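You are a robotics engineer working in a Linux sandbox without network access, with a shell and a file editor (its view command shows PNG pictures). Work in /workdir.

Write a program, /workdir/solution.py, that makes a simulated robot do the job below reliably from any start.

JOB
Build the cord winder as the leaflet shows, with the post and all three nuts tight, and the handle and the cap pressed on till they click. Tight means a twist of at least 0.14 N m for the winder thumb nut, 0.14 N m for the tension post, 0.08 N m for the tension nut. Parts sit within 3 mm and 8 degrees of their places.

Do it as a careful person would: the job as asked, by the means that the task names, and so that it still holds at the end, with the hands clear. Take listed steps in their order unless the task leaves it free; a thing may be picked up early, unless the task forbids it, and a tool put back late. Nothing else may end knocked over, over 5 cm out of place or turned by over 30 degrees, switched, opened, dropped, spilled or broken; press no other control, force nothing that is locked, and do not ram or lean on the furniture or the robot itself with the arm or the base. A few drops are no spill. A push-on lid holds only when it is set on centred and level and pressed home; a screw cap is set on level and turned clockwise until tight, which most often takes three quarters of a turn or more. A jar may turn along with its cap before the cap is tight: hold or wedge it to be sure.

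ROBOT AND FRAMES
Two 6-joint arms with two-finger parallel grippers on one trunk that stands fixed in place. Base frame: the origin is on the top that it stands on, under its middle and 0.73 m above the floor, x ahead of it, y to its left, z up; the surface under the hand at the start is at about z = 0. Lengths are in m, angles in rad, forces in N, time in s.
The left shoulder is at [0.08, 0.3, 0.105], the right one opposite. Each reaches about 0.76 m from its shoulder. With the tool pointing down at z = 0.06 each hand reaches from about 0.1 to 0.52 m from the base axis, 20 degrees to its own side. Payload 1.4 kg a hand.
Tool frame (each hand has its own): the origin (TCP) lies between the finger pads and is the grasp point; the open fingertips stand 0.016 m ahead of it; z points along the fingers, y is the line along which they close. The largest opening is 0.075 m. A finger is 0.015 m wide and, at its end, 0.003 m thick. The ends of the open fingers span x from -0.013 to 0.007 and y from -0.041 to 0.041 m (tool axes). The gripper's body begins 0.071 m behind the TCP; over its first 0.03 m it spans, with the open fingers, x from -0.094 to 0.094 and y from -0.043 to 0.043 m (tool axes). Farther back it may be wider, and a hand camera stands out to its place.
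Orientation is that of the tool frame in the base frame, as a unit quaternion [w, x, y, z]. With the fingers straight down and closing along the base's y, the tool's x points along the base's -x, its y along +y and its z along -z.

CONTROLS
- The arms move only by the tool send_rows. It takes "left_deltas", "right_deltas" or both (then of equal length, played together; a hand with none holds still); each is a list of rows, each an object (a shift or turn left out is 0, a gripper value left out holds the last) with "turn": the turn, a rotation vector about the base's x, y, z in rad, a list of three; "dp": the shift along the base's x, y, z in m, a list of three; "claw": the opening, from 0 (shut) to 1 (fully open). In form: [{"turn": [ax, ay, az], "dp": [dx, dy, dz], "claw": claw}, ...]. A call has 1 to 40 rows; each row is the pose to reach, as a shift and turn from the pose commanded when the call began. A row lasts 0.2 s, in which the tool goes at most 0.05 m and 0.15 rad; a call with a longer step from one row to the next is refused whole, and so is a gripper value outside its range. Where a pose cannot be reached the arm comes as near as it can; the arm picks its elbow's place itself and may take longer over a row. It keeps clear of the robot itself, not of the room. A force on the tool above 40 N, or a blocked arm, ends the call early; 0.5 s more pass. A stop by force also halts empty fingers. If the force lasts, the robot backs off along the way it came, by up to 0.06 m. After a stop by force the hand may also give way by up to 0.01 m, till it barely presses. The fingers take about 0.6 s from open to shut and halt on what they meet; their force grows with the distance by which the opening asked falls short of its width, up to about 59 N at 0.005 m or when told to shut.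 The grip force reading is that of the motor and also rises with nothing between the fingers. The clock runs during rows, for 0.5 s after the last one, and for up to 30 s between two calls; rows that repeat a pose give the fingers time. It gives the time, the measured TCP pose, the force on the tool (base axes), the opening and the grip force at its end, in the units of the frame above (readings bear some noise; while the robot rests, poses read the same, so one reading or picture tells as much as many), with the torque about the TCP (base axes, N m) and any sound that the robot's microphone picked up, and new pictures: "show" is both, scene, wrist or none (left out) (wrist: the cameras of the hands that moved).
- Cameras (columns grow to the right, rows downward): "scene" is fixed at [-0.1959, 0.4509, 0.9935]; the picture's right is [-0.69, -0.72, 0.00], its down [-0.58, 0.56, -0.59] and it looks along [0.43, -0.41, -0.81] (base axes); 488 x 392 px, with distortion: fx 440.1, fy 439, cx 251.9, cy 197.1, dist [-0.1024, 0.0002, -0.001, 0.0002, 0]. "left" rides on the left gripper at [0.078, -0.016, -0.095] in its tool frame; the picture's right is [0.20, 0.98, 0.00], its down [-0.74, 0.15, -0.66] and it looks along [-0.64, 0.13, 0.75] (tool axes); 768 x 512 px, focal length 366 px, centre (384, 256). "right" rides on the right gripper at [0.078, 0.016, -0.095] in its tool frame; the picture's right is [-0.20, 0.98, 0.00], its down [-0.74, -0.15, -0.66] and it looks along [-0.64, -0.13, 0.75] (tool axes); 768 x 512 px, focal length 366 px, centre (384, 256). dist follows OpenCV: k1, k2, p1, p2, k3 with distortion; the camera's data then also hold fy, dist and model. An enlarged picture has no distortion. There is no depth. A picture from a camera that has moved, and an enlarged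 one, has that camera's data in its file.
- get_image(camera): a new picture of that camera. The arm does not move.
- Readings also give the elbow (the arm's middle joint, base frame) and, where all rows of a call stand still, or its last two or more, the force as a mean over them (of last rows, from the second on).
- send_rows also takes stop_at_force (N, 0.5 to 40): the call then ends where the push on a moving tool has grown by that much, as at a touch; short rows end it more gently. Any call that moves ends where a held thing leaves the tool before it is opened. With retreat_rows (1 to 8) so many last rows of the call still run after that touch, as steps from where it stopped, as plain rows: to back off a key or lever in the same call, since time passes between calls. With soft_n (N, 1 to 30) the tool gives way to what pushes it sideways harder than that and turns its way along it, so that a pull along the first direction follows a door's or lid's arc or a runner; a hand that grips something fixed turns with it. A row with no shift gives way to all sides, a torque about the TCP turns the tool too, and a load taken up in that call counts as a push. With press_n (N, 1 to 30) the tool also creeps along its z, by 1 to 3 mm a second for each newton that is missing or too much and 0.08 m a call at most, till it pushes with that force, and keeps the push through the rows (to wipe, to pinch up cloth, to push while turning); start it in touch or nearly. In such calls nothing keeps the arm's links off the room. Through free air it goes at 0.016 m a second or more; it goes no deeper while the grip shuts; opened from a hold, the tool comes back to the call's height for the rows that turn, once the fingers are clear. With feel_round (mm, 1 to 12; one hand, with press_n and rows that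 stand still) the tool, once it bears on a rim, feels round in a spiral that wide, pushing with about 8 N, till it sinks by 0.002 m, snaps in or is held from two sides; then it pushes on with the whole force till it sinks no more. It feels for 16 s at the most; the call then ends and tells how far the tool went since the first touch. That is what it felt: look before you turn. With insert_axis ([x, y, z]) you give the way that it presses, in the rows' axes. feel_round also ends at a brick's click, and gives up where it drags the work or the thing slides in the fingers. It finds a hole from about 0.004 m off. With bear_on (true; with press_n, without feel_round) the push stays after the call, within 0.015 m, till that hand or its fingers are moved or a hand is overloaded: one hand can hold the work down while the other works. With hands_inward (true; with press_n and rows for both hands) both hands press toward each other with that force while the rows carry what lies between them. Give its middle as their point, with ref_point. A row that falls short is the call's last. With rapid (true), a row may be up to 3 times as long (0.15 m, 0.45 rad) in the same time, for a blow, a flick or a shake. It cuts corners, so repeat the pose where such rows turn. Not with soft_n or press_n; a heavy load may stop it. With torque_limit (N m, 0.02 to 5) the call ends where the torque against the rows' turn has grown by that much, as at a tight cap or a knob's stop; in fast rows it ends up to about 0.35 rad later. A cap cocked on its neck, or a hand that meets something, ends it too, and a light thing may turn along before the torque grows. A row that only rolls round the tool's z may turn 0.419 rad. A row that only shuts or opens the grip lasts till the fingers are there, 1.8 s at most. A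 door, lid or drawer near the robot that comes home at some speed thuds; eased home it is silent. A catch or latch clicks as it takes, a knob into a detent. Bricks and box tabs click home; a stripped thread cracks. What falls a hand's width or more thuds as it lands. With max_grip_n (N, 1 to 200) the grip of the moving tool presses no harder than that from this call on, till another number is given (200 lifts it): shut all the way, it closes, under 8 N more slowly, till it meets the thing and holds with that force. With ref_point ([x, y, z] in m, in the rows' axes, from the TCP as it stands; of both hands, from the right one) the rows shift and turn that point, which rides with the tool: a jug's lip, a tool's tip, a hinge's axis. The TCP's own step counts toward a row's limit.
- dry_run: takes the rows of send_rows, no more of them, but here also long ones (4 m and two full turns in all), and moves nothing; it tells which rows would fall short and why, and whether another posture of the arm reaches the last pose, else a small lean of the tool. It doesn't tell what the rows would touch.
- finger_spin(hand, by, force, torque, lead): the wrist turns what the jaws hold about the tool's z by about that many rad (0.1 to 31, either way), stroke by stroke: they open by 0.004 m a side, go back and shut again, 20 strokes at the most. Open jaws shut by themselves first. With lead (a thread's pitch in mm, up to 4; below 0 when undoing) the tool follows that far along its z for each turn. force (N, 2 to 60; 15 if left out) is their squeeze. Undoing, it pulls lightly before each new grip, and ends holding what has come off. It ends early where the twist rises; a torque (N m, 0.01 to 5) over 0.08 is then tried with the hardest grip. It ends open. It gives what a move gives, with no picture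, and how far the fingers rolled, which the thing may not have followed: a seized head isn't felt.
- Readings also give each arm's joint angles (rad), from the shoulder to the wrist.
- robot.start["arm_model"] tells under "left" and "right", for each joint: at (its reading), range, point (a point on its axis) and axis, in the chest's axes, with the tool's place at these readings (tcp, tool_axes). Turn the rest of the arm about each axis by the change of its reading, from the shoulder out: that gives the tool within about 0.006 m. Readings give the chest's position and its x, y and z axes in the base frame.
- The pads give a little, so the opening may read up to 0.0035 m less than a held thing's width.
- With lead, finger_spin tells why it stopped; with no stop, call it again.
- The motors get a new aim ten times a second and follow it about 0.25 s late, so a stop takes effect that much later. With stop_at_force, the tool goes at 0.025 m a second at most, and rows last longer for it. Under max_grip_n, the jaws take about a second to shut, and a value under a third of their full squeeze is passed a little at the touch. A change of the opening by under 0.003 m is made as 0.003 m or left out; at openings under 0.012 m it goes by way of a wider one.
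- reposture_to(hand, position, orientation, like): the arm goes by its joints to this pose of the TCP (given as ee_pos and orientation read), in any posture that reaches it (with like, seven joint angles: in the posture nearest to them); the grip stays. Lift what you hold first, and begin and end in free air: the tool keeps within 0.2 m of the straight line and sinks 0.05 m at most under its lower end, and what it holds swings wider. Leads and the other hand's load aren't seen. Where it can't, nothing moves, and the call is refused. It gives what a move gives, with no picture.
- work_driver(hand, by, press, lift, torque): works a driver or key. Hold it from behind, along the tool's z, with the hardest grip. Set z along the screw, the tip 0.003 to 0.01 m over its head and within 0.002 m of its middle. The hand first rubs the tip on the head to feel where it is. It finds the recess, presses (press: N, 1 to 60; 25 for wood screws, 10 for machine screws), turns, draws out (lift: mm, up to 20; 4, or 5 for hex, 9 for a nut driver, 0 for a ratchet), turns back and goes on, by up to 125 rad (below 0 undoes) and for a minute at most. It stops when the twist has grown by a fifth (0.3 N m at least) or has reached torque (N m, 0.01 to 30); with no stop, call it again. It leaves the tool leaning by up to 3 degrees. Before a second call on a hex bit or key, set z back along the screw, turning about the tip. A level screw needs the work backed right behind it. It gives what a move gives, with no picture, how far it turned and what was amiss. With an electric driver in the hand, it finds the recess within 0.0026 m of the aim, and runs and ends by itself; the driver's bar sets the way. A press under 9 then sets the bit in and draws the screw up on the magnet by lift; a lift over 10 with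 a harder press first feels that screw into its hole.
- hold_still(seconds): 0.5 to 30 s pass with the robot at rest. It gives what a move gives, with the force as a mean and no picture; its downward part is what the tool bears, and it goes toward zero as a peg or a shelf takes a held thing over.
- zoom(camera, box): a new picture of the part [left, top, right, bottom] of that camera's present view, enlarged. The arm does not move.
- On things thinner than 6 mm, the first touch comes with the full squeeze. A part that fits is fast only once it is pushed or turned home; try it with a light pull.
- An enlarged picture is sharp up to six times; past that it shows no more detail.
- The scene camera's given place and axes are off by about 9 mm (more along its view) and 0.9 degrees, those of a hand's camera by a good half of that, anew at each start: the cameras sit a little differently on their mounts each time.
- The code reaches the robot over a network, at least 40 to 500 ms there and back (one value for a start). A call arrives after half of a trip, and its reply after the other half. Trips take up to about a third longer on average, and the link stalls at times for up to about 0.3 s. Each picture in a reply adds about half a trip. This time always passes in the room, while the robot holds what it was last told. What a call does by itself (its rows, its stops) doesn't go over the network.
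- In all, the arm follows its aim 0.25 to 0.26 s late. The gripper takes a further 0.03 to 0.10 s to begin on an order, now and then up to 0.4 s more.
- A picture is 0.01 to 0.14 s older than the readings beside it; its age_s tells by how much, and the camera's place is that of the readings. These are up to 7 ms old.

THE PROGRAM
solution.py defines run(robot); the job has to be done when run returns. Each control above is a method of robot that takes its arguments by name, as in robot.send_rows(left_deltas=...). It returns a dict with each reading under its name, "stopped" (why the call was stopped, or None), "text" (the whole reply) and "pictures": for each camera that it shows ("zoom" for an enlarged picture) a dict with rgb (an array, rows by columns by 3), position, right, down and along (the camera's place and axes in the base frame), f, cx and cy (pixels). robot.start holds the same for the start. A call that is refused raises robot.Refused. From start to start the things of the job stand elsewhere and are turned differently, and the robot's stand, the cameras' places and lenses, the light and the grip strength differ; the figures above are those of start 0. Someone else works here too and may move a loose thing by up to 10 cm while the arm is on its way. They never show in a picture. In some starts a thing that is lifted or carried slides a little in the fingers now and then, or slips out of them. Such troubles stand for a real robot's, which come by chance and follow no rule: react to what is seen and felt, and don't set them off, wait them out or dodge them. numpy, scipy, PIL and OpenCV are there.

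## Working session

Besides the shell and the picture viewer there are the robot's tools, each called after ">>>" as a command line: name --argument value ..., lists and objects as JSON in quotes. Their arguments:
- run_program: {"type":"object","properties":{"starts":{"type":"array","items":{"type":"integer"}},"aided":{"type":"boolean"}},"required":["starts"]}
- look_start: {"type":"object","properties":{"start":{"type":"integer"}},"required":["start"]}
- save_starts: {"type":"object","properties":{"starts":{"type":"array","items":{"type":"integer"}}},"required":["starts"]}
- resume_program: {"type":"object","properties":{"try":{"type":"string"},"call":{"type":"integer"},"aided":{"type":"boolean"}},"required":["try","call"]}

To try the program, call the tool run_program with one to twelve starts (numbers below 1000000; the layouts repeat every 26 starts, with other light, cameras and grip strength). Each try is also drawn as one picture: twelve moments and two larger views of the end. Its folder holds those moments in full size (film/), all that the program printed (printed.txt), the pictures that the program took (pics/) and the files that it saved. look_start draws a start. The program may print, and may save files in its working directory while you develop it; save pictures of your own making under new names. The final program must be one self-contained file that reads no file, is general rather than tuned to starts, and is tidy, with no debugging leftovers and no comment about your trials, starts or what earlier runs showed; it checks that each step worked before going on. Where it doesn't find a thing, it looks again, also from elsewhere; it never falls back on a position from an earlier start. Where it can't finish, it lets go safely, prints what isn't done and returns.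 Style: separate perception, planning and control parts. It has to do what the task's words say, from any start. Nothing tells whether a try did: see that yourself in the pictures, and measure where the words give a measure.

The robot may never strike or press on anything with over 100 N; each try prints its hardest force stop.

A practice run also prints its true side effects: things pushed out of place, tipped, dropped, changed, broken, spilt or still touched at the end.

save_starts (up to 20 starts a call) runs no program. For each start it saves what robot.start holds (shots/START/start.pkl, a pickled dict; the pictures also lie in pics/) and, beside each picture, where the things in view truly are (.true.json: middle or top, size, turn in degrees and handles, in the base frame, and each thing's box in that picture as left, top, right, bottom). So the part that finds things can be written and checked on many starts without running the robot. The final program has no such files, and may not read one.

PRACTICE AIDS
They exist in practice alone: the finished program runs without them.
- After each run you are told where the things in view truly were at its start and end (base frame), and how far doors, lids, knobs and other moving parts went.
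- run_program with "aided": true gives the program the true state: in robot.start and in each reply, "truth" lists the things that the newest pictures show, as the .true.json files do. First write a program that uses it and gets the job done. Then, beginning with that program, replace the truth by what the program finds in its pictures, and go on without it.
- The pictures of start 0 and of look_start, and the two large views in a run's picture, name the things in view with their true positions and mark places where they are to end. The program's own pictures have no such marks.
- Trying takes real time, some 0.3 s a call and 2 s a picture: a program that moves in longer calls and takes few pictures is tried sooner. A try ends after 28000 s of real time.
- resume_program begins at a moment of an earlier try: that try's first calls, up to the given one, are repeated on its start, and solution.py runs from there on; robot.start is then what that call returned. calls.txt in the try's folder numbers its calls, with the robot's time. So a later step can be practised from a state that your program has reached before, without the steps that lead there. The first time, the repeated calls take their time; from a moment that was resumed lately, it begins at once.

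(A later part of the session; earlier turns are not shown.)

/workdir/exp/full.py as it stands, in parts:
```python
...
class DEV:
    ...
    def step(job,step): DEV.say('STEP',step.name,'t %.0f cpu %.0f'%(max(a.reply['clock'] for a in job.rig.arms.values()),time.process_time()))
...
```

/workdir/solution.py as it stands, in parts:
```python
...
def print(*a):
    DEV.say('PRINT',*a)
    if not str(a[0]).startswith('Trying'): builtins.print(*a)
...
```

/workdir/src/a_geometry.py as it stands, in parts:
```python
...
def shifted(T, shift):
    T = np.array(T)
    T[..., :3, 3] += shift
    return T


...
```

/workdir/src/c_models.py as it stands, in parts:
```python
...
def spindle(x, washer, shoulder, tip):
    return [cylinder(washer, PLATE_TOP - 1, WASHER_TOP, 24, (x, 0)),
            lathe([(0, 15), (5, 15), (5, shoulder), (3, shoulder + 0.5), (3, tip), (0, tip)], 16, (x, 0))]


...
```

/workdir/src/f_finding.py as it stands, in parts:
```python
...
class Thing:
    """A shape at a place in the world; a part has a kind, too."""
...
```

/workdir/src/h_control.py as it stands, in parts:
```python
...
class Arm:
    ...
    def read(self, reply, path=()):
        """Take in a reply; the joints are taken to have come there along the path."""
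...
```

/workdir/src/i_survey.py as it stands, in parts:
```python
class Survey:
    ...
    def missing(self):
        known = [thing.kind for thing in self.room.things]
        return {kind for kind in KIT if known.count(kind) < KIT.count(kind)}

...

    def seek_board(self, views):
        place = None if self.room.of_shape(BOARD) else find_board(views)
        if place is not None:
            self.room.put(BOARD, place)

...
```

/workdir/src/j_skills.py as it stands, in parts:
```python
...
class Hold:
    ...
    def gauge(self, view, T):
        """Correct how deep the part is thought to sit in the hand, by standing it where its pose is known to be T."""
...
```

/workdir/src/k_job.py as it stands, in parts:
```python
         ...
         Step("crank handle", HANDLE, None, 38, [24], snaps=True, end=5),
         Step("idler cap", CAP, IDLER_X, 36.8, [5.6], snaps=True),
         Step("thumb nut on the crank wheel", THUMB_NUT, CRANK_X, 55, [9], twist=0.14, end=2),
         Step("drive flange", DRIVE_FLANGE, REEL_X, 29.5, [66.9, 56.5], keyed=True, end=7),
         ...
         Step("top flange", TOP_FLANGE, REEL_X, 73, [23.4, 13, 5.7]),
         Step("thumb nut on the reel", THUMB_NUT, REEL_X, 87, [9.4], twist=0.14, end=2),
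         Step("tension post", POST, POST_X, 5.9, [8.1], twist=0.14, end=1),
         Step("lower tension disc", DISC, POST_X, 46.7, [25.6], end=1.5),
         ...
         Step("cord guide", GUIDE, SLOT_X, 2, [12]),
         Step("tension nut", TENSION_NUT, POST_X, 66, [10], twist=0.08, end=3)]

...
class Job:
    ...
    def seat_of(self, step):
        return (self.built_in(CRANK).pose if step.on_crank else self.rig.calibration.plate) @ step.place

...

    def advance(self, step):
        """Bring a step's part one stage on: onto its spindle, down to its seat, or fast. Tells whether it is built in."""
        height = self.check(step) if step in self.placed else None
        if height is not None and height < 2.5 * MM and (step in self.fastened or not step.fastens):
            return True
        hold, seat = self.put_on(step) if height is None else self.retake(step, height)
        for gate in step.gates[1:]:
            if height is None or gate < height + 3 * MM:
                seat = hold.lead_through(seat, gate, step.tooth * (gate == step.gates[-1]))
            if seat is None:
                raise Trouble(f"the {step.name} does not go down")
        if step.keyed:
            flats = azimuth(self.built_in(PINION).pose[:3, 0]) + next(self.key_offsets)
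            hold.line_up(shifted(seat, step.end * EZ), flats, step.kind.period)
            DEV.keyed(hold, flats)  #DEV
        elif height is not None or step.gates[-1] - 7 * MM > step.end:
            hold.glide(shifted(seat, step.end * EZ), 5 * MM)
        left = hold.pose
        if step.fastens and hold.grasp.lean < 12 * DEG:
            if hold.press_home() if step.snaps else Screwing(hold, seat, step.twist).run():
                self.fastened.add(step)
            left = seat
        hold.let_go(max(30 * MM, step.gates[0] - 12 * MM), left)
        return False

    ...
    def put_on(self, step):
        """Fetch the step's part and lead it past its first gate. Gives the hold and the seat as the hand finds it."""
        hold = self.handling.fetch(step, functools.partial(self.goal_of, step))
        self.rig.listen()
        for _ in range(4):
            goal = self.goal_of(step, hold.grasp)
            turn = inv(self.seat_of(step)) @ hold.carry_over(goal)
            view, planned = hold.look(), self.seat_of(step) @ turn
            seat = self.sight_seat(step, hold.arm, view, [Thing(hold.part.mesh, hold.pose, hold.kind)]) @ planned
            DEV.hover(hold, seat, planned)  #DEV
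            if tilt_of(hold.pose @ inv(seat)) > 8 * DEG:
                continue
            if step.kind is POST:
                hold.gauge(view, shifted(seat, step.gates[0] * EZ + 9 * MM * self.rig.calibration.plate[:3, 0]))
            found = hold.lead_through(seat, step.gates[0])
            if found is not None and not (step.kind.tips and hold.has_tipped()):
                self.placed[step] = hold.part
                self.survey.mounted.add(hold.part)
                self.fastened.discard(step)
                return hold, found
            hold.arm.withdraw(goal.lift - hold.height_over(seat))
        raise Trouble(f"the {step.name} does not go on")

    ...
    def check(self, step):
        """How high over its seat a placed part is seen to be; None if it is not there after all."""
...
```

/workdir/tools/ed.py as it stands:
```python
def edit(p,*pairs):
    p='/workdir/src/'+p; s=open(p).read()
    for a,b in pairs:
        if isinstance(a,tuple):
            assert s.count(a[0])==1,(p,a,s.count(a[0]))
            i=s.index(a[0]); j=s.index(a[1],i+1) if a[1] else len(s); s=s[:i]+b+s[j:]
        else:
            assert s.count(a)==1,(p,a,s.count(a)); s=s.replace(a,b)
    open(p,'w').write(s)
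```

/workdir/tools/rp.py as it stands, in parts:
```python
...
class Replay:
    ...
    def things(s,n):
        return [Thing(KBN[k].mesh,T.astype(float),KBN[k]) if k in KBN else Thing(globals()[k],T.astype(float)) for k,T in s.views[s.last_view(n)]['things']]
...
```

```bash
cd /workdir && cat tools/dev.py | head -60; cat > /tmp/e6.py <<'E'
exec(open('/workdir/tools/ed.py').read())
edit('k_job.py',
 ('36.8, [5.6], snaps','36.8, [6.2], snaps'),
 ('CRANK_X, 55, [9], twist','CRANK_X, 55, [9.8], twist'),
 ('REEL_X, 87, [9.4], twist','REEL_X, 87, [10.2], twist'),
 ('5.9, [8.1], twist','5.9, [8.4], twist'),
 ('66, [10], twist','66, [11.1], twist'),
 ('''        height = self.check(step) if step in self.placed else None
''','''        if step not in self.placed and self.survey.lost_near(step.kind, self.seat_of(step)[:3, 3]):
            self.room.things.append(self.mount(step, Thing(step.kind.mesh, self.seat_of(step), step.kind)))
        height = self.check(step) if step in self.placed else None
'''),
 ('''                self.placed[step] = hold.part
                self.survey.mounted.add(hold.part)
                self.fastened.discard(step)
''','''                self.mount(step, hold.part)
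'''),
 ('''    def advance(self, step):''','''    def mount(self, step, part):
        """Take a part to be on the step's spindle. Gives the part."""
        self.placed[step] = part
        self.survey.mounted.add(part)
        self.fastened.discard(step)
        return part

    def advance(self, step):'''),
 ('hold.gauge(view, shifted(seat, step.gates[0] * EZ + 9','hold.gauge(view, shifted(seat, (PLATE_TOP * MM - step.place[2, 3]) * EZ + 9'),
)
edit('i_survey.py',
 ('''    def seek_board(self''','''    def lost_near(self, kind, point):
        """Whether a part of a kind is missing that was last known to be over a point."""
        return kind in self.missing() and kind in self.last_known and np.linalg.norm((self.last_known[kind] - point)[:2]) < 15 * MM

    def seek_board(self'''))
E
python /tmp/e6.py; grep -n "PLATE_TOP" src/*.py | head
```

```text
# development helpers (not part of the solution)
import glob, pickle, time, os, sys
def load_src(g, upto=None):
    for f in sorted(glob.glob('/workdir/src/*.py')):
        if upto and os.path.basename(f)[0]>upto: break
        exec(compile(open(f).read(), f, 'exec'), g)
class Recorder:
    def __init__(s, robot):
        s._r=robot; s.start=robot.start; s.Refused=robot.Refused; s._f=open('log.pkl','wb'); s._t=time.time(); s._n=0
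        s._dump('start',{},robot.start)
    def _dump(s,name,kw,r):
        d={k:v for k,v in r.items() if k!='pictures'}
        d['pictures']={c:{k:v for k,v in p.items() if k!='rgb'} for c,p in r.get('pictures',{}).items()}
        pickle.dump((s._n,name,kw,d,time.time()-s._t),s._f); s._f.flush(); s._n+=1
    def note(s,tag,**kw):
        pickle.dump((s._n-1,'note:'+tag,kw,{},time.time()-s._t),s._f); s._f.flush()
    def __getattr__(s,name):
        fn=getattr(s._r,name)
        def call(**kw):
            try: r=fn(**kw)
            except s.Refused as e:
                s._dump(name,kw,{'text':'REFUSED '+str(e)}); raise
            s._dump(name,kw,r); return r
        return call
def read_log(run):
    out=[]; f=open(run+'/log.pkl','rb')
    while True:
        try: out.append(pickle.load(f))
        except EOFError: return out
def pic_files(run):
    """(call index, camera) -> png file, by order."""
    L=read_log(run); out={}
    for cam in ('left','right','scene','zoom'):
        files=sorted(glob.glob(run+f'/pics/*_{cam}.png'),key=lambda f:int(os.path.basename(f).split('_')[0]))
        calls=[n for n,name,kw,r,t in L if cam in r.get('pictures',{})]
        if len(files)!=len(calls): print('picture count differs',cam,len(files),len(calls))
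        for n,f in zip(calls,files): out[n,cam]=f
    return out
def load_pic(run,n,cam,L=None,F=None):
    import cv2
    L=L or read_log(run); F=F or pic_files(run)
    r=next(r for m,name,kw,r,t in L if m==n and not name.startswith('note'))
    p=dict(r['pictures'][cam]); p['rgb']=cv2.imread(F[n,cam])[:,:,::-1].copy()
    return p
def one_thread():
    import ctypes,numpy,scipy.linalg
        lib=ctypes.CDLL(l)
        for f in('scipy_openblas_set_num_threads64_','scipy_openblas_set_num_threads','openblas_set_num_threads64_','openblas_set_num_threads'):
            if hasattr(lib,f): getattr(lib,f)(1)
src/c_models.py:70:PLATE_TOP, WASHER_TOP = 14, 16
src/c_models.py:76:    return [cylinder(washer, PLATE_TOP - 1, WASHER_TOP, 24, (x, 0)),
src/c_models.py:80:PLATE = Mesh(prism(PLATE_OUTLINE, 0, PLATE_TOP),
src/f_finding.py:73:    places = outline_search([view], box_sides(142.7, 47.9), [0, 0, -1], PLATE_TOP * MM, np.arange(0, 180, 4) * DEG, 2)
src/f_finding.py:170:    for mesh, top in ((PLATE, PLATE_TOP), (BOARD, BOARD_TOP)):
src/i_rig.py:117:        outline = apply(plate, lattice(np.linspace(-150, 120, 6), [-45, 45], [PLATE_TOP]) * MM)
src/k_job.py:323:                hold.gauge(view, shifted(seat, (PLATE_TOP * MM - step.place[2, 3]) * EZ + 9 * MM * self.rig.calibration.plate[:3, 0]))
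```

```bash
cd /workdir && sed -i 's/^        def call(\*\*kw):$/        def call(**kw):\n            if s._n>1450 or time.time()-s._t>6000: raise RuntimeError("dev cap")/' tools/dev.py && python -c "
exec(open('/workdir/solution.py').read()); print('ok', len(STEPS))"
```

```text
ok 16
```

>>> run_program --starts '[26,27,28,29,30,31,32,33,35,36,37,38]' --aided true

```text
start 26: the program ran to its end; ended at 1935 s after 973 calls; force stops 0; side effects: none; picture: runs/017_start26/film.png
truly, at the start (base frame, m): crank wheel middle [0.36, 0.375, 0.031], turned 93.0 degrees; idler gear middle [0.113, 0.041, 0.01], turned -129.0 degrees; reel pinion middle [0.378, -0.035, 0.035], turned 163.0 degrees; drive flange middle [0.37, -0.268, 0.006], turned -70.0 degrees; reel core middle [0.147, -0.445, 0.022], turned 95.0 degrees; top flange middle [0.295, -0.6, 0.006], turned 131.0 degrees; tension disc middle [0.254, -0.345, 0.02], turned -90.0 degrees; tension disc middle [0.254, -0.41, 0.023], turned -90.0 degrees; tension spring middle [0.181, -0.513, 0.007], turned 142.0 degrees; cord guide middle [0.37, -0.472, 0.041], turned -90.0 degrees; winder thumb nut middle [0.236, -0.456, 0.019], turned -66.0 degrees; crank handle middle [0.137, 0.191, 0.009], turned -176.0 degrees; winder thumb nut middle [0.432, -0.392, 0.007], turned 179.0 degrees; tension post middle [0.192, -0.563, 0.009], turned -130.0 degrees; tension nut middle [0.19, -0.183, 0.007], turned 134.0 degrees; winder parts board middle [0.295, -0.398, 0.013], turned -90.0 degrees
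truly, at the end (base frame, m): crank wheel middle [0.279, -0.015, 0.047], turned -87.0 degrees; idler gear middle [0.28, -0.086, 0.026], turned -156.0 degrees; reel pinion middle [0.28, -0.126, 0.051], turned -177.0 degrees; drive flange middle [0.28, -0.126, 0.036], turned -56.0 degrees; reel core middle [0.28, -0.126, 0.058], turned 128.0 degrees; top flange middle [0.28, -0.126, 0.08], turned -115.0 degrees; tension disc middle [0.28, -0.188, 0.049], turned -29.0 degrees; tension disc middle [0.28, -0.188, 0.054], turned 105.0 degrees; tension spring middle [0.28, -0.188, 0.059], turned -117.0 degrees; cord guide middle [0.28, -0.232, 0.031], turned -90.0 degrees; winder thumb nut middle [0.28, -0.025, 0.062], turned -140.0 degrees; idler cap middle [0.28, -0.085, 0.042], turned -88.0 degrees; crank handle middle [0.278, 0.025, 0.072], turned 173.0 degrees; winder thumb nut middle [0.28, -0.126, 0.094], turned -125.0 degrees; tension post middle [0.28, -0.188, 0.041], turned -117.0 degrees; tension nut middle [0.28, -0.188, 0.073], turned 117.0 degrees
The cord winder is built.
cpu 152 mem 219

start 27: the program ran to its end; ended at 2257 s after 1042 calls; force stops 0; side effects: none; picture: runs/017_start27/film.png
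truly, at the start (base frame, m): crank wheel middle [0.102, -0.07, 0.031], turned 89.0 degrees; idler gear middle [0.333, 0.093, 0.01], turned 161.0 degrees; reel pinion middle [0.206, -0.173, 0.035], turned -104.0 degrees; drive flange middle [0.312, 0.058, 0.013], turned -89.0 degrees; top flange middle [0.346, -0.311, 0.006], turned 0.0 degrees; tension disc middle [0.494, -0.276, 0.02], turned -45.0 degrees; tension disc middle [0.54, -0.322, 0.023], turned -45.0 degrees; tension spring middle [0.564, -0.107, 0.007], turned 134.0 degrees; cord guide middle [0.666, -0.284, 0.041], turned -45.0 degrees; winder thumb nut middle [0.442, -0.408, 0.007], turned 175.0 degrees; idler cap middle [0.155, 0.051, 0.006], turned -141.0 degrees; crank handle middle [0.188, 0.127, 0.009], turned -146.0 degrees; winder thumb nut middle [0.247, -0.227, 0.007], turned 170.0 degrees; tension post middle [0.695, -0.231, 0.009], turned -49.0 degrees; tension nut middle [0.679, -0.129, 0.007], turned -86.0 degrees; winder parts board middle [0.56, -0.285, 0.013], turned -45.0 degrees
truly, at the end (base frame, m): crank wheel middle [0.278, -0.025, 0.047], turned -42.0 degrees; idler gear middle [0.329, -0.074, 0.026], turned -127.0 degrees; reel pinion middle [0.358, -0.103, 0.051], turned -166.0 degrees; drive flange middle [0.358, -0.103, 0.036], turned -168.0 degrees; reel core middle [0.358, -0.103, 0.058], turned 47.0 degrees; top flange middle [0.357, -0.103, 0.08], turned 91.0 degrees; tension disc middle [0.402, -0.147, 0.049], turned -13.0 degrees; tension disc middle [0.401, -0.147, 0.054], turned 10.0 degrees; tension spring middle [0.401, -0.147, 0.059], turned 144.0 degrees; cord guide middle [0.433, -0.178, 0.031], turned -45.0 degrees; winder thumb nut middle [0.286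, -0.032, 0.062], turned -113.0 degrees; idler cap middle [0.329, -0.075, 0.042], turned -131.0 degrees; crank handle middle [0.249, 0.001, 0.072], turned 158.0 degrees; winder thumb nut middle [0.358, -0.103, 0.094], turned 111.0 degrees; tension post middle [0.402, -0.147, 0.041], turned -129.0 degrees; tension nut middle [0.402, -0.147, 0.073], turned -13.0 degrees
The cord winder is built.
cpu 185 mem 217

start 28: the program ran to its end; ended at 2086 s after 1112 calls; force stops 0; side effects: none; picture: runs/017_start28/film.png
truly, at the start (base frame, m): crank wheel middle [0.219, -0.128, 0.031], turned 126.0 degrees; idler gear middle [0.153, 0.041, 0.01], turned 90.0 degrees; reel pinion middle [0.249, 0.091, 0.035], turned -19.0 degrees; drive flange middle [0.316, -0.272, 0.006], turned -110.0 degrees; reel core middle [0.31, -0.174, 0.022], turned -77.0 degrees; top flange middle [0.357, -0.512, 0.006], turned 11.0 degrees; tension disc middle [0.494, -0.276, 0.02], turned -45.0 degrees; tension disc middle [0.54, -0.322, 0.023], turned -45.0 degrees; tension spring middle [0.41, -0.155, 0.021], turned -19.0 degrees; cord guide middle [0.666, -0.284, 0.041], turned -45.0 degrees; winder thumb nut middle [0.617, -0.454, 0.007], turned -46.0 degrees; idler cap middle [0.1, -0.005, 0.006], turned -77.0 degrees; crank handle middle [0.085, -0.071, 0.009], turned -133.0 degrees; winder thumb nut middle [0.348, -0.332, 0.007], turned -28.0 degrees; tension post middle [0.714, -0.215, 0.009], turned -142.0 degrees; tension nut middle [0.532, -0.515, 0.007], turned 51.0 degrees
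truly, at the end (base frame, m): crank wheel middle [0.279, -0.024, 0.047], turned -45.0 degrees; idler gear middle [0.329, -0.075, 0.026], turned 124.0 degrees; reel pinion middle [0.358, -0.103, 0.051], turned -70.0 degrees; drive flange middle [0.358, -0.104, 0.036], turned -129.0 degrees; reel core middle [0.358, -0.104, 0.058], turned -22.0 degrees; top flange middle [0.358, -0.104, 0.08], turned 103.0 degrees; tension disc middle [0.402, -0.147, 0.049], turned -59.0 degrees; tension disc middle [0.402, -0.147, 0.054], turned -42.0 degrees; tension spring middle [0.402, -0.148, 0.059], turned -16.0 degrees; cord guide middle [0.433, -0.178, 0.031], turned -45.0 degrees; winder thumb nut middle [0.358, -0.103, 0.094], turned -46.0 degrees; idler cap middle [0.329, -0.075, 0.042], turned -51.0 degrees; crank handle middle [0.251, 0.003, 0.072], turned 58.0 degrees; winder thumb nut middle [0.286, -0.032, 0.062], turned 77.0 degrees; tension post middle [0.402, -0.147, 0.041], turned -121.0 degrees; tension nut middle [0.402, -0.147, 0.073], turned 87.0 degrees
The cord winder is built.
cpu 160 mem 218

start 29: the program ran to its end; ended at 609 s after 320 calls; force stops 0; side effects: none; picture: runs/017_start29/film.png
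truly, at the start (base frame, m): crank wheel middle [0.103, 0.128, 0.031], turned 107.0 degrees; idler gear middle [0.173, -0.13, 0.01], turned 106.0 degrees; reel pinion middle [0.295, -0.032, 0.035], turned 18.0 degrees; drive flange middle [0.293, -0.38, 0.006], turned 142.0 degrees; reel core middle [0.504, -0.306, 0.022], turned 123.0 degrees; top flange middle [0.412, -0.577, 0.006], turned 71.0 degrees; tension disc middle [0.494, -0.418, 0.02], turned -45.0 degrees; tension disc middle [0.54, -0.464, 0.023], turned -45.0 degrees; cord guide middle [0.666, -0.426, 0.041], turned -45.0 degrees; winder thumb nut middle [0.168, -0.294, 0.007], turned -103.0 degrees; crank handle middle [0.16, -0.224, 0.009], turned -92.0 degrees; winder thumb nut middle [0.305, -0.3, 0.007], turned -148.0 degrees; tension post middle [0.454, -0.434, 0.021], turned -2.0 degrees; tension nut middle [0.635, -0.274, 0.007], turned 155.0 degrees; cord winder leaflet middle [0.528, -0.032, 0.133], turned -45.0 degrees; winder parts board middle [0.56, -0.426, 0.013], turned -45.0 degrees
truly, at the end (base frame, m): crank wheel middle [0.278, -0.167, 0.047], turned -38.0 degrees; idler gear middle [0.329, -0.216, 0.026], turned -135.0 degrees; reel pinion middle [0.358, -0.245, 0.051], turned -33.0 degrees; drive flange middle [0.293, -0.38, 0.006], turned 142.0 degrees; reel core middle [0.504, -0.306, 0.022], turned 123.0 degrees; top flange middle [0.412, -0.577, 0.006], turned 71.0 degrees; tension disc middle [0.494, -0.418, 0.02], turned -45.0 degrees; tension disc middle [0.54, -0.464, 0.023], turned -45.0 degrees; cord guide middle [0.666, -0.426, 0.041], turned -45.0 degrees; winder thumb nut middle [0.168, -0.294, 0.007], turned -103.0 degrees; idler cap middle [0.008,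 -0.171, 0.006], turned -171.0 degrees; crank handle middle [0.247, -0.143, 0.072], turned 161.0 degrees; winder thumb nut middle [0.305, -0.3, 0.007], turned -148.0 degrees; tension post middle [0.454, -0.434, 0.021], turned -2.0 degrees; tension nut middle [0.635, -0.274, 0.007], turned 155.0 degrees
Not done: idler cap, thumb nut on the crank wheel, drive flange, reel core, top flange, thumb nut on the reel, tension post, lower tension disc, upper tension disc, tension spring, cord guide, tension nut
cpu 107 mem 227

start 30: the program ran to its end; ended at 2396 s after 1213 calls; force stops 0; side effects: none; picture: runs/017_start30/film.png
truly, at the start (base frame, m): crank wheel middle [0.252, 0.383, 0.031], turned 65.0 degrees; idler gear middle [0.439, 0.475, 0.01], turned 138.0 degrees; reel pinion middle [0.137, 0.162, 0.035], turned -167.0 degrees; drive flange middle [0.25, 0.145, 0.021], turned 152.0 degrees; reel core middle [0.128, 0.082, 0.022], turned 178.0 degrees; top flange middle [0.257, -0.285, 0.006], turned 102.0 degrees; tension disc middle [0.254, -0.095, 0.02], turned -90.0 degrees; tension spring middle [0.424, -0.102, 0.007], turned 77.0 degrees; cord guide middle [0.37, -0.222, 0.041], turned -90.0 degrees; winder thumb nut middle [0.409, -0.021, 0.007], turned -179.0 degrees; idler cap middle [0.194, 0.22, 0.006], turned 131.0 degrees; crank handle middle [0.346, 0.441, 0.009], turned -169.0 degrees; winder thumb nut middle [0.111, -0.004, 0.007], turned -37.0 degrees; tension post middle [0.124, -0.228, 0.009], turned -87.0 degrees; tension nut middle [0.121, -0.179, 0.007], turned 168.0 degrees; cord winder leaflet middle [0.545, 0.158, 0.133], turned -87.0 degrees
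truly, at the end (base frame, m): crank wheel middle [0.28, 0.235, 0.047], turned -92.0 degrees; idler gear middle [0.28, 0.164, 0.026], turned 138.0 degrees; drive flange middle [0.279, 0.125, 0.036], turned -6.0 degrees; reel core middle [0.28, 0.125, 0.058], turned 148.0 degrees; top flange middle [0.28, 0.125, 0.08], turned 75.0 degrees; tension disc middle [0.28, 0.062, 0.049], turned -61.0 degrees; tension disc middle [0.28, 0.062, 0.054], turned 11.0 degrees; tension spring middle [0.281, 0.062, 0.059], turned 62.0 degrees; cord guide middle [0.28, 0.018, 0.031], turned -89.0 degrees; winder thumb nut middle [0.28, 0.225, 0.062], turned -142.0 degrees; crank handle middle [0.282, 0.275, 0.072], turned -126.0 degrees; winder thumb nut middle [0.28, 0.124, 0.094], turned -25.0 degrees; tension post middle [0.28, 0.062, 0.041], turned -171.0 degrees; tension nut middle [0.28, 0.062, 0.073], turned -11.0 degrees; winder parts board middle [0.295, -0.148, 0.013], turned -90.0 degrees; cord winder leaflet middle [0.545, 0.158, 0.133], turned -87.0 degrees
The cord winder is built.
cpu 254 mem 242

start 31: the program ran to its end; ended at 920 s after 392 calls; force stops 0; side effects: none; picture: runs/017_start31/film.png
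truly, at the start (base frame, m): crank wheel middle [0.508, 0.08, 0.031], turned -153.0 degrees; idler gear middle [0.093, -0.112, 0.01], turned -144.0 degrees; reel pinion middle [0.225, -0.123, 0.035], turned 146.0 degrees; drive flange middle [0.418, -0.695, 0.006], turned -14.0 degrees; reel core middle [0.5, -0.67, 0.022], turned 164.0 degrees; top flange middle [0.406, -0.446, 0.014], turned -125.0 degrees; tension disc middle [0.304, -0.495, 0.02], turned -90.0 degrees; tension disc middle [0.304, -0.56, 0.023], turned -90.0 degrees; cord guide middle [0.42, -0.622, 0.041], turned -90.0 degrees; winder thumb nut middle [0.41, -0.53, 0.019], turned 37.0 degrees; idler cap middle [0.189, 0.04, 0.006], turned -4.0 degrees; crank handle middle [0.291, -0.033, 0.009], turned 56.0 degrees; winder thumb nut middle [0.244, -0.493, 0.019], turned -133.0 degrees; tension post middle [0.326, -0.312, 0.023], turned 105.0 degrees; tension nut middle [0.338, -0.679, 0.007], turned -118.0 degrees; winder parts board middle [0.345, -0.548, 0.013], turned -90.0 degrees
truly, at the end (base frame, m): crank wheel middle [0.426, 0.086, 0.031], turned -149.0 degrees; idler gear middle [0.093, -0.112, 0.01], turned -144.0 degrees; reel pinion middle [0.33, -0.276, 0.051], turned 166.0 degrees; drive flange middle [0.418, -0.695, 0.006], turned -14.0 degrees; reel core middle [0.5, -0.67, 0.022], turned 164.0 degrees; top flange middle [0.406, -0.446, 0.014], turned -125.0 degrees; tension disc middle [0.304, -0.495, 0.02], turned -90.0 degrees; tension disc middle [0.304, -0.56, 0.023], turned -90.0 degrees; tension spring middle [0.263, -0.394, 0.005], turned 99.0 degrees; cord guide middle [0.42, -0.622, 0.041], turned -90.0 degrees; winder thumb nut middle [0.41, -0.53, 0.019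], turned 37.0 degrees; idler cap middle [0.189, 0.04, 0.006], turned -4.0 degrees; crank handle middle [0.291, -0.033, 0.009], turned 56.0 degrees; winder thumb nut middle [0.244, -0.493, 0.019], turned -133.0 degrees; tension post middle [0.325, -0.315, 0.023], turned -157.0 degrees; tension nut middle [0.338, -0.679, 0.007], turned -118.0 degrees
Not done: reel pinion, idler gear, crank wheel, crank handle, idler cap, thumb nut on the crank wheel, drive flange, reel core, top flange, thumb nut on the reel, tension post, lower tension disc, upper tension disc, tension spring, cord guide, tension nut
cpu 219 mem 234

start 32: the program ran to its end; ended at 845 s after 405 calls; force stops 0; side effects: none; picture: runs/017_start32/film.png
truly, at the start (base frame, m): crank wheel middle [0.058, 0.137, 0.031], turned 179.0 degrees; idler gear middle [0.163, 0.036, 0.01], turned 123.0 degrees; reel pinion middle [0.25, 0.203, 0.035], turned -5.0 degrees; drive flange middle [0.435, -0.124, 0.02], turned -148.0 degrees; reel core middle [0.396, -0.04, 0.022], turned -11.0 degrees; tension disc middle [0.494, -0.276, 0.02], turned -45.0 degrees; tension disc middle [0.54, -0.322, 0.023], turned -45.0 degrees; cord guide middle [0.666, -0.284, 0.041], turned -45.0 degrees; winder thumb nut middle [0.54, -0.474, 0.007], turned 80.0 degrees; idler cap middle [0.231, 0.104, 0.006], turned -1.0 degrees; crank handle middle [0.233, -0.066, 0.009], turned 154.0 degrees; winder thumb nut middle [0.689, -0.359, 0.007], turned -27.0 degrees; tension post middle [0.4, -0.251, 0.009], turned -157.0 degrees; tension nut middle [0.178, -0.191, 0.007], turned -156.0 degrees; winder parts board middle [0.56, -0.285, 0.013], turned -45.0 degrees; cord winder leaflet middle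 [0.526, 0.103, 0.133], turned -41.0 degrees
truly, at the end (base frame, m): crank wheel middle [0.278, -0.025, 0.047], turned -42.0 degrees; idler gear middle [0.329, -0.075, 0.026], turned 139.0 degrees; reel pinion middle [0.358, -0.103, 0.051], turned -94.0 degrees; drive flange middle [0.336, -0.36, 0.006], turned -120.0 degrees; reel core middle [0.396, -0.04, 0.022], turned -11.0 degrees; tension disc middle [0.494, -0.276, 0.02], turned -45.0 degrees; tension disc middle [0.54, -0.322, 0.023], turned -45.0 degrees; tension spring middle [0.59, -0.169, 0.019], turned 13.0 degrees; cord guide middle [0.666, -0.284, 0.041], turned -45.0 degrees; winder thumb nut middle [0.54, -0.474, 0.007], turned 80.0 degrees; idler cap middle [0.231, 0.104, 0.006], turned -1.0 degrees; crank handle middle [0.201, -0.026, 0.009], turned 119.0 degrees; winder thumb nut middle [0.689, -0.359, 0.007], turned -27.0 degrees; tension post middle [0.4, -0.251, 0.009], turned -157.0 degrees; tension nut middle [0.178, -0.191, 0.007], turned -156.0 degrees; cord winder leaflet middle [0.526, 0.103, 0.133], turned -41.0 degrees
Not done: crank handle, idler cap, thumb nut on the crank wheel, drive flange, reel core, top flange, thumb nut on the reel, tension post, lower tension disc, upper tension disc, tension spring, cord guide, tension nut
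cpu 210 mem 222

start 33: the program ran to its end; ended at 1988 s after 1111 calls; force stops 0; side effects: none; picture: runs/017_start33/film.png
truly, at the start (base frame, m): crank wheel middle [0.446, -0.05, 0.031], turned -137.0 degrees; idler gear middle [0.161, 0.059, 0.01], turned -82.0 degrees; reel pinion middle [0.314, 0.075, 0.035], turned 172.0 degrees; drive flange middle [0.523, -0.459, 0.006], turned -98.0 degrees; reel core middle [0.569, -0.177, 0.022], turned 73.0 degrees; top flange middle [0.395, -0.249, 0.006], turned 95.0 degrees; tension disc middle [0.527, -0.292, 0.02], turned -53.0 degrees; tension disc middle [0.566, -0.344, 0.023], turned -53.0 degrees; tension spring middle [0.38, -0.327, 0.007], turned 138.0 degrees; cord guide middle [0.696, -0.323, 0.041], turned -53.0 degrees; winder thumb nut middle [0.491, -0.116, 0.007], turned 173.0 degrees; idler cap middle [0.266, 0.103, 0.006], turned -155.0 degrees; crank handle middle [0.119, 0.122, 0.009], turned -63.0 degrees; winder thumb nut middle [0.34, -0.299, 0.007], turned 158.0 degrees; tension post middle [0.391, -0.128, 0.023], turned 27.0 degrees; tension nut middle [0.266, -0.15, 0.007], turned -62.0 degrees
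truly, at the end (base frame, m): crank wheel middle [0.278, -0.025, 0.047], turned -38.0 degrees; idler gear middle [0.329, -0.075, 0.026], turned -62.0 degrees; reel pinion middle [0.357, -0.103, 0.051], turned 147.0 degrees; drive flange middle [0.357, -0.103, 0.036], turned -93.0 degrees; reel core middle [0.357, -0.103, 0.058], turned 94.0 degrees; top flange middle [0.357, -0.103, 0.08], turned 109.0 degrees; tension disc middle [0.402, -0.147, 0.049], turned 115.0 degrees; tension disc middle [0.401, -0.147, 0.054], turned -14.0 degrees; tension spring middle [0.402, -0.147, 0.059], turned -149.0 degrees; cord guide middle [0.433, -0.179, 0.031], turned -44.0 degrees; winder thumb nut middle [0.358, -0.103, 0.094], turned -60.0 degrees; idler cap middle [0.329, -0.075, 0.042], turned -112.0 degrees; crank handle middle [0.247, -0.001, 0.072], turned -173.0 degrees; winder thumb nut middle [0.286, -0.032, 0.062], turned 177.0 degrees; tension post middle [0.402, -0.147, 0.041], turned -102.0 degrees; tension nut middle [0.402, -0.147, 0.073], turned -17.0 degrees
The cord winder is built.
cpu 167 mem 238

start 35: the program ran to its end; ended at 1361 s after 694 calls; force stops 0; side effects: none; picture: runs/017_start35/film.png
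truly, at the start (base frame, m): crank wheel middle [0.323, 0.26, 0.031], turned -113.0 degrees; idler gear middle [0.167, 0.113, 0.01], turned -22.0 degrees; reel pinion middle [0.108, -0.06, 0.035], turned -118.0 degrees; drive flange middle [0.167, -0.236, 0.006], turned -87.0 degrees; top flange middle [0.481, -0.416, 0.006], turned -31.0 degrees; tension disc middle [0.211, -0.384, 0.02], turned -95.0 degrees; tension disc middle [0.205, -0.449, 0.023], turned -95.0 degrees; cord guide middle [0.314, -0.521, 0.041], turned -95.0 degrees; winder thumb nut middle [0.263, -0.549, 0.007], turned -175.0 degrees; winder thumb nut middle [0.347, -0.092, 0.007], turned -128.0 degrees; tension post middle [0.356, -0.132, 0.009], turned 37.0 degrees; tension nut middle [0.281, -0.146, 0.021], turned -95.0 degrees; cord winder leaflet middle [0.551, -0.123, 0.133], turned -92.0 degrees; winder parts board middle [0.247, -0.44, 0.013], turned -95.0 degrees; cord cone middle [0.6, -0.43, 0.083], turned -90.0 degrees; cord cone middle [0.59, -0.545, 0.083], turned -90.0 degrees
truly, at the end (base frame, m): crank wheel middle [0.278, -0.015, 0.047], turned -82.0 degrees; idler gear middle [0.28, -0.085, 0.026], turned 144.0 degrees; reel pinion middle [0.28, -0.126, 0.051], turned 167.0 degrees; drive flange middle [0.28, -0.126, 0.036], turned 163.0 degrees; reel core middle [0.198, -0.578, 0.017], turned 83.0 degrees; top flange middle [0.481, -0.416, 0.006], turned -31.0 degrees; tension disc middle [0.211, -0.384, 0.02], turned -95.0 degrees; tension disc middle [0.205, -0.449, 0.023], turned -95.0 degrees; cord guide middle [0.314, -0.521, 0.041], turned -95.0 degrees; winder thumb nut middle [0.28, -0.025, 0.062], turned -30.0 degrees; idler cap middle [0.28, -0.085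, 0.042], turned -35.0 degrees; crank handle middle [0.273, 0.024, 0.072], turned -59.0 degrees; winder thumb nut middle [0.347, -0.092, 0.007], turned -128.0 degrees; tension post middle [0.356, -0.132, 0.009], turned 37.0 degrees; tension nut middle [0.369, -0.285, 0.007], turned 85.0 degrees; winder parts board middle [0.247, -0.44, 0.013], turned -95.0 degrees
Not done: reel core, top flange, thumb nut on the reel, tension post, lower tension disc, upper tension disc, tension spring, cord guide, tension nut
cpu 239 mem 235

start 36: the program ran to its end; ended at 1554 s after 670 calls; force stops 0; side effects: none; picture: runs/017_start36/film.png
truly, at the start (base frame, m): crank wheel middle [0.086, 0.109, 0.031], turned -11.0 degrees; idler gear middle [0.355, 0.036, 0.01], turned 64.0 degrees; reel pinion middle [-0.055, 0.158, 0.035], turned 80.0 degrees; drive flange middle [0.744, -0.226, 0.006], turned -50.0 degrees; reel core middle [0.484, -0.113, 0.022], turned 43.0 degrees; tension disc middle [0.494, -0.276, 0.02], turned -45.0 degrees; tension disc middle [0.54, -0.322, 0.023], turned -45.0 degrees; tension spring middle [0.682, -0.209, 0.007], turned 5.0 degrees; cord guide middle [0.666, -0.284, 0.041], turned -45.0 degrees; winder thumb nut middle [0.383, -0.356, 0.007], turned -70.0 degrees; idler cap middle [0.094, -0.098, 0.006], turned -14.0 degrees; winder thumb nut middle [0.436, -0.091, 0.007], turned -124.0 degrees; tension post middle [0.451, -0.396, 0.009], turned -126.0 degrees; tension nut middle [0.509, -0.16, 0.007], turned -85.0 degrees; winder parts board middle [0.56, -0.285, 0.013], turned -45.0 degrees; cord winder leaflet middle [0.552, 0.069, 0.133], turned -48.0 degrees
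truly, at the end (base frame, m): crank wheel middle [0.279, -0.025, 0.047], turned -43.0 degrees; idler gear middle [0.329, -0.074, 0.026], turned 125.0 degrees; reel pinion middle [0.358, -0.103, 0.051], turned 103.0 degrees; drive flange middle [0.744, -0.226, 0.006], turned -50.0 degrees; reel core middle [0.484, -0.113, 0.022], turned 43.0 degrees; top flange middle [0.255, -0.189, 0.006], turned -12.0 degrees; tension disc middle [0.494, -0.277, 0.02], turned -45.0 degrees; tension disc middle [0.54, -0.323, 0.023], turned -45.0 degrees; tension spring middle [0.308, -0.435, 0.005], turned 35.0 degrees; cord guide middle [0.345, -0.276, 0.009], turned 145.0 degrees; winder thumb nut middle [0.383, -0.356, 0.007], turned -70.0 degrees; idler cap middle [0.329, -0.075, 0.042], turned 110.0 degrees; crank handle middle [0.25, 0.002, 0.072], turned 179.0 degrees; winder thumb nut middle [0.286, -0.032, 0.062], turned -131.0 degrees; tension post middle [0.451, -0.396, 0.009], turned -126.0 degrees; tension nut middle [0.509, -0.16, 0.007], turned -85.0 degrees
Not done: drive flange, reel core, top flange, thumb nut on the reel, tension post, lower tension disc, upper tension disc, tension spring, cord guide, tension nut
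cpu 432 mem 218

start 37: the program ran to its end; ended at 2223 s after 1107 calls; force stops 0; side effects: none; picture: runs/017_start37/film.png
truly, at the start (base frame, m): crank wheel middle [0.262, 0.19, 0.031], turned 157.0 degrees; idler gear middle [0.15, -0.209, 0.01], turned 5.0 degrees; reel pinion middle [-0.038, 0.148, 0.035], turned 157.0 degrees; drive flange middle [0.441, -0.022, 0.006], turned 122.0 degrees; reel core middle [0.36, -0.351, 0.022], turned 36.0 degrees; top flange middle [0.693, -0.372, 0.006], turned -133.0 degrees; tension disc middle [0.494, -0.276, 0.02], turned -45.0 degrees; tension disc middle [0.54, -0.322, 0.023], turned -45.0 degrees; tension spring middle [0.427, -0.26, 0.007], turned 117.0 degrees; cord guide middle [0.666, -0.284, 0.041], turned -45.0 degrees; winder thumb nut middle [0.475, -0.192, 0.007], turned 31.0 degrees; idler cap middle [0.132, 0.086, 0.006], turned 106.0 degrees; crank handle middle [0.204, -0.119, 0.009], turned 58.0 degrees; winder thumb nut middle [0.31, -0.177, 0.007], turned -85.0 degrees; tension post middle [0.512, -0.141, 0.009], turned -175.0 degrees; tension nut middle [0.365, -0.416, 0.007], turned -90.0 degrees
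truly, at the end (base frame, m): crank wheel middle [0.277, -0.027, 0.047], turned -28.0 degrees; idler gear middle [0.329, -0.074, 0.026], turned 140.0 degrees; reel pinion middle [0.358, -0.103, 0.051], turned 170.0 degrees; drive flange middle [0.358, -0.103, 0.036], turned 108.0 degrees; reel core middle [0.358, -0.103, 0.058], turned 33.0 degrees; top flange middle [0.358, -0.103, 0.08], turned -150.0 degrees; tension disc middle [0.402, -0.147, 0.049], turned -14.0 degrees; tension disc middle [0.402, -0.147, 0.054], turned -32.0 degrees; tension spring middle [0.402, -0.147, 0.059], turned 162.0 degrees; cord guide middle [0.433, -0.178, 0.031], turned -45.0 degrees; winder thumb nut middle [0.358, -0.103, 0.094], turned -116.0 degrees; idler cap middle [0.329, -0.075, 0.042], turned 131.0 degrees; crank handle middle [0.242, -0.009, 0.072], turned 171.0 degrees; winder thumb nut middle [0.286, -0.032, 0.062], turned -10.0 degrees; tension post middle [0.402, -0.147, 0.041], turned -69.0 degrees; tension nut middle [0.402, -0.147, 0.073], turned -16.0 degrees
The cord winder is built.
cpu 201 mem 233

start 38: the program ran to its end; ended at 2135 s after 1017 calls; force stops 0; side effects: none; picture: runs/017_start38/film.png
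truly, at the start (base frame, m): idler gear middle [0.123, -0.126, 0.01], turned -49.0 degrees; reel pinion middle [0.376, -0.056, 0.035], turned 116.0 degrees; drive flange middle [0.449, -0.35, 0.006], turned 79.0 degrees; reel core middle [0.337, -0.312, 0.036], turned 142.0 degrees; top flange middle [0.266, -0.398, 0.009], turned -119.0 degrees; tension disc middle [0.304, -0.495, 0.02], turned -90.0 degrees; tension disc middle [0.304, -0.56, 0.023], turned -90.0 degrees; cord guide middle [0.42, -0.622, 0.041], turned -90.0 degrees; winder thumb nut middle [0.419, -0.657, 0.007], turned 141.0 degrees; crank handle middle [0.552, 0.065, 0.009], turned -2.0 degrees; winder thumb nut middle [0.195, -0.538, 0.007], turned -179.0 degrees; tension post middle [0.333, -0.708, 0.009], turned -39.0 degrees; tension nut middle [0.563, -0.547, 0.007], turned -165.0 degrees; winder parts board middle [0.345, -0.548, 0.013], turned -90.0 degrees
truly, at the end (base frame, m): crank wheel middle [0.33, -0.165, 0.047], turned -90.0 degrees; idler gear middle [0.33, -0.236, 0.026], turned 65.0 degrees; drive flange middle [0.33, -0.276, 0.036], turned 57.0 degrees; reel core middle [0.33, -0.276, 0.058], turned 139.0 degrees; top flange middle [0.33, -0.276, 0.08], turned -136.0 degrees; tension disc middle [0.33, -0.338, 0.049], turned -75.0 degrees; tension disc middle [0.33, -0.338, 0.054], turned -75.0 degrees; tension spring middle [0.33, -0.338, 0.059], turned -163.0 degrees; cord guide middle [0.33, -0.382, 0.031], turned -89.0 degrees; winder thumb nut middle [0.33, -0.175, 0.062], turned -165.0 degrees; idler cap middle [0.33, -0.235, 0.042], turned 133.0 degrees; crank handle middle [0.33, -0.125, 0.072], turned 56.0 degrees; winder thumb nut middle [0.33, -0.276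, 0.094], turned -44.0 degrees; tension post middle [0.33, -0.338, 0.041], turned -130.0 degrees; tension nut middle [0.33, -0.338, 0.073], turned 162.0 degrees; winder parts board middle [0.345, -0.548, 0.013], turned -90.0 degrees
The cord winder is built.
cpu 169 mem 240
```

```bash
cd /workdir; for r in runs/017_*; do echo "== $r"; grep "STEP\|PRINT\|CRASH" $r/log.txt | awk '/STEP/{s=$3" "$4" "$5" "$6" "$7; next} {print s" | "$0}' | sed 's/ t [0-9]* *\(cpu\)\? *[0-9]* |/ |/; s/PRINT Trying again, as //' | cut -c1-150 | awk '{k=$0; sub(/\| *[0-9]+/,"",k); if(k==p){n++}else{if(n)print "   x"n+1; n=0; print}; p=k} END{if(n)print "   x"n+1}'; done
```

```text
== runs/017_start26
top flange |  464 the top flange is not where it was
tension nut |  973 PRINT The cord winder is built.
== runs/017_start27
tension nut |  907 the right arm cannot reach that far
tension nut | 1042 PRINT The cord winder is built.
== runs/017_start28
drive flange |  422 the right arm was stopped: stopped in row 6 (right hand): the held thing left the tool; the commanded pose is now the measured one
thumb nut on the reel |  655 the right arm cannot reach that far
tension post |  694 the right arm was stopped: stopped in row 6 (right hand): the held thing left the tool; the commanded pose is now the measured one
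tension nut |  971 the right arm was stopped: stopped in row 8 (right hand): the held thing left the tool; the commanded pose is now the measured one
tension nut | 1112 PRINT The cord winder is built.
== runs/017_start29
idler cap |  290 the right arm was stopped: out of reach
idler cap |  292 the right arm cannot reach that far
   x15
idler cap |  320 PRINT Not done: idler cap, thumb nut on the crank wheel, drive flange, reel core, top flange, thumb nut on the reel, tension post, lo
== runs/017_start30
cord guide |  938 the cord guide cannot be taken as it lies
tension nut | 1102 there is no room to turn the tension nut
tension nut | 1213 PRINT The cord winder is built.
== runs/017_start31
reel pinion |  392 PRINT Not done: reel pinion, idler gear, crank wheel, crank handle, idler cap, thumb nut on the crank wheel, drive flange, reel cor
== runs/017_start32
crank handle |  258 the fingers met something over the crank handle
   x12
crank handle |  405 PRINT Not done: crank handle, idler cap, thumb nut on the crank wheel, drive flange, reel core, top flange, thumb nut on the reel,
== runs/017_start33
reel core |  523 the right arm cannot reach that far
tension nut | 1111 PRINT The cord winder is built.
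== runs/017_start35
reel core |  612 the reel core is not where it was
   x6
reel core |  676 the right arm was stopped: out of reach
reel core |  678 the right arm cannot reach that far
   x9
reel core |  694 PRINT Not done: reel core, top flange, thumb nut on the reel, tension post, lower tension disc, upper tension disc, tension spring, c
== runs/017_start36
reel pinion |   89 there is no free way for the right arm
crank handle |  232 the fingers met something over the crank handle
drive flange |  466 the right arm cannot reach that far
   x2
drive flange |  516 the fingers met something over the drive flange
drive flange |  528 the right arm cannot reach that far
drive flange |  541 the fingers met something over the drive flange
   x3
drive flange |  610 the right arm cannot reach that far
   x2
drive flange |  639 the fingers met something over the drive flange
   x2
drive flange |  666 the right arm cannot reach that far
drive flange |  670 PRINT Not done: drive flange, reel core, top flange, thumb nut on the reel, tension post, lower tension disc, upper tension disc, 
== runs/017_start37
reel pinion |   98 there is no free way for the right arm
crank wheel |  176 the crank wheel is not where it was
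top flange |  552 the right arm cannot reach that far
thumb nut on the reel |  607 the fingers did not close on the thumb nut
tension nut | 1107 PRINT The cord winder is built.
== runs/017_start38
tension nut | 1017 PRINT The cord winder is built.
```

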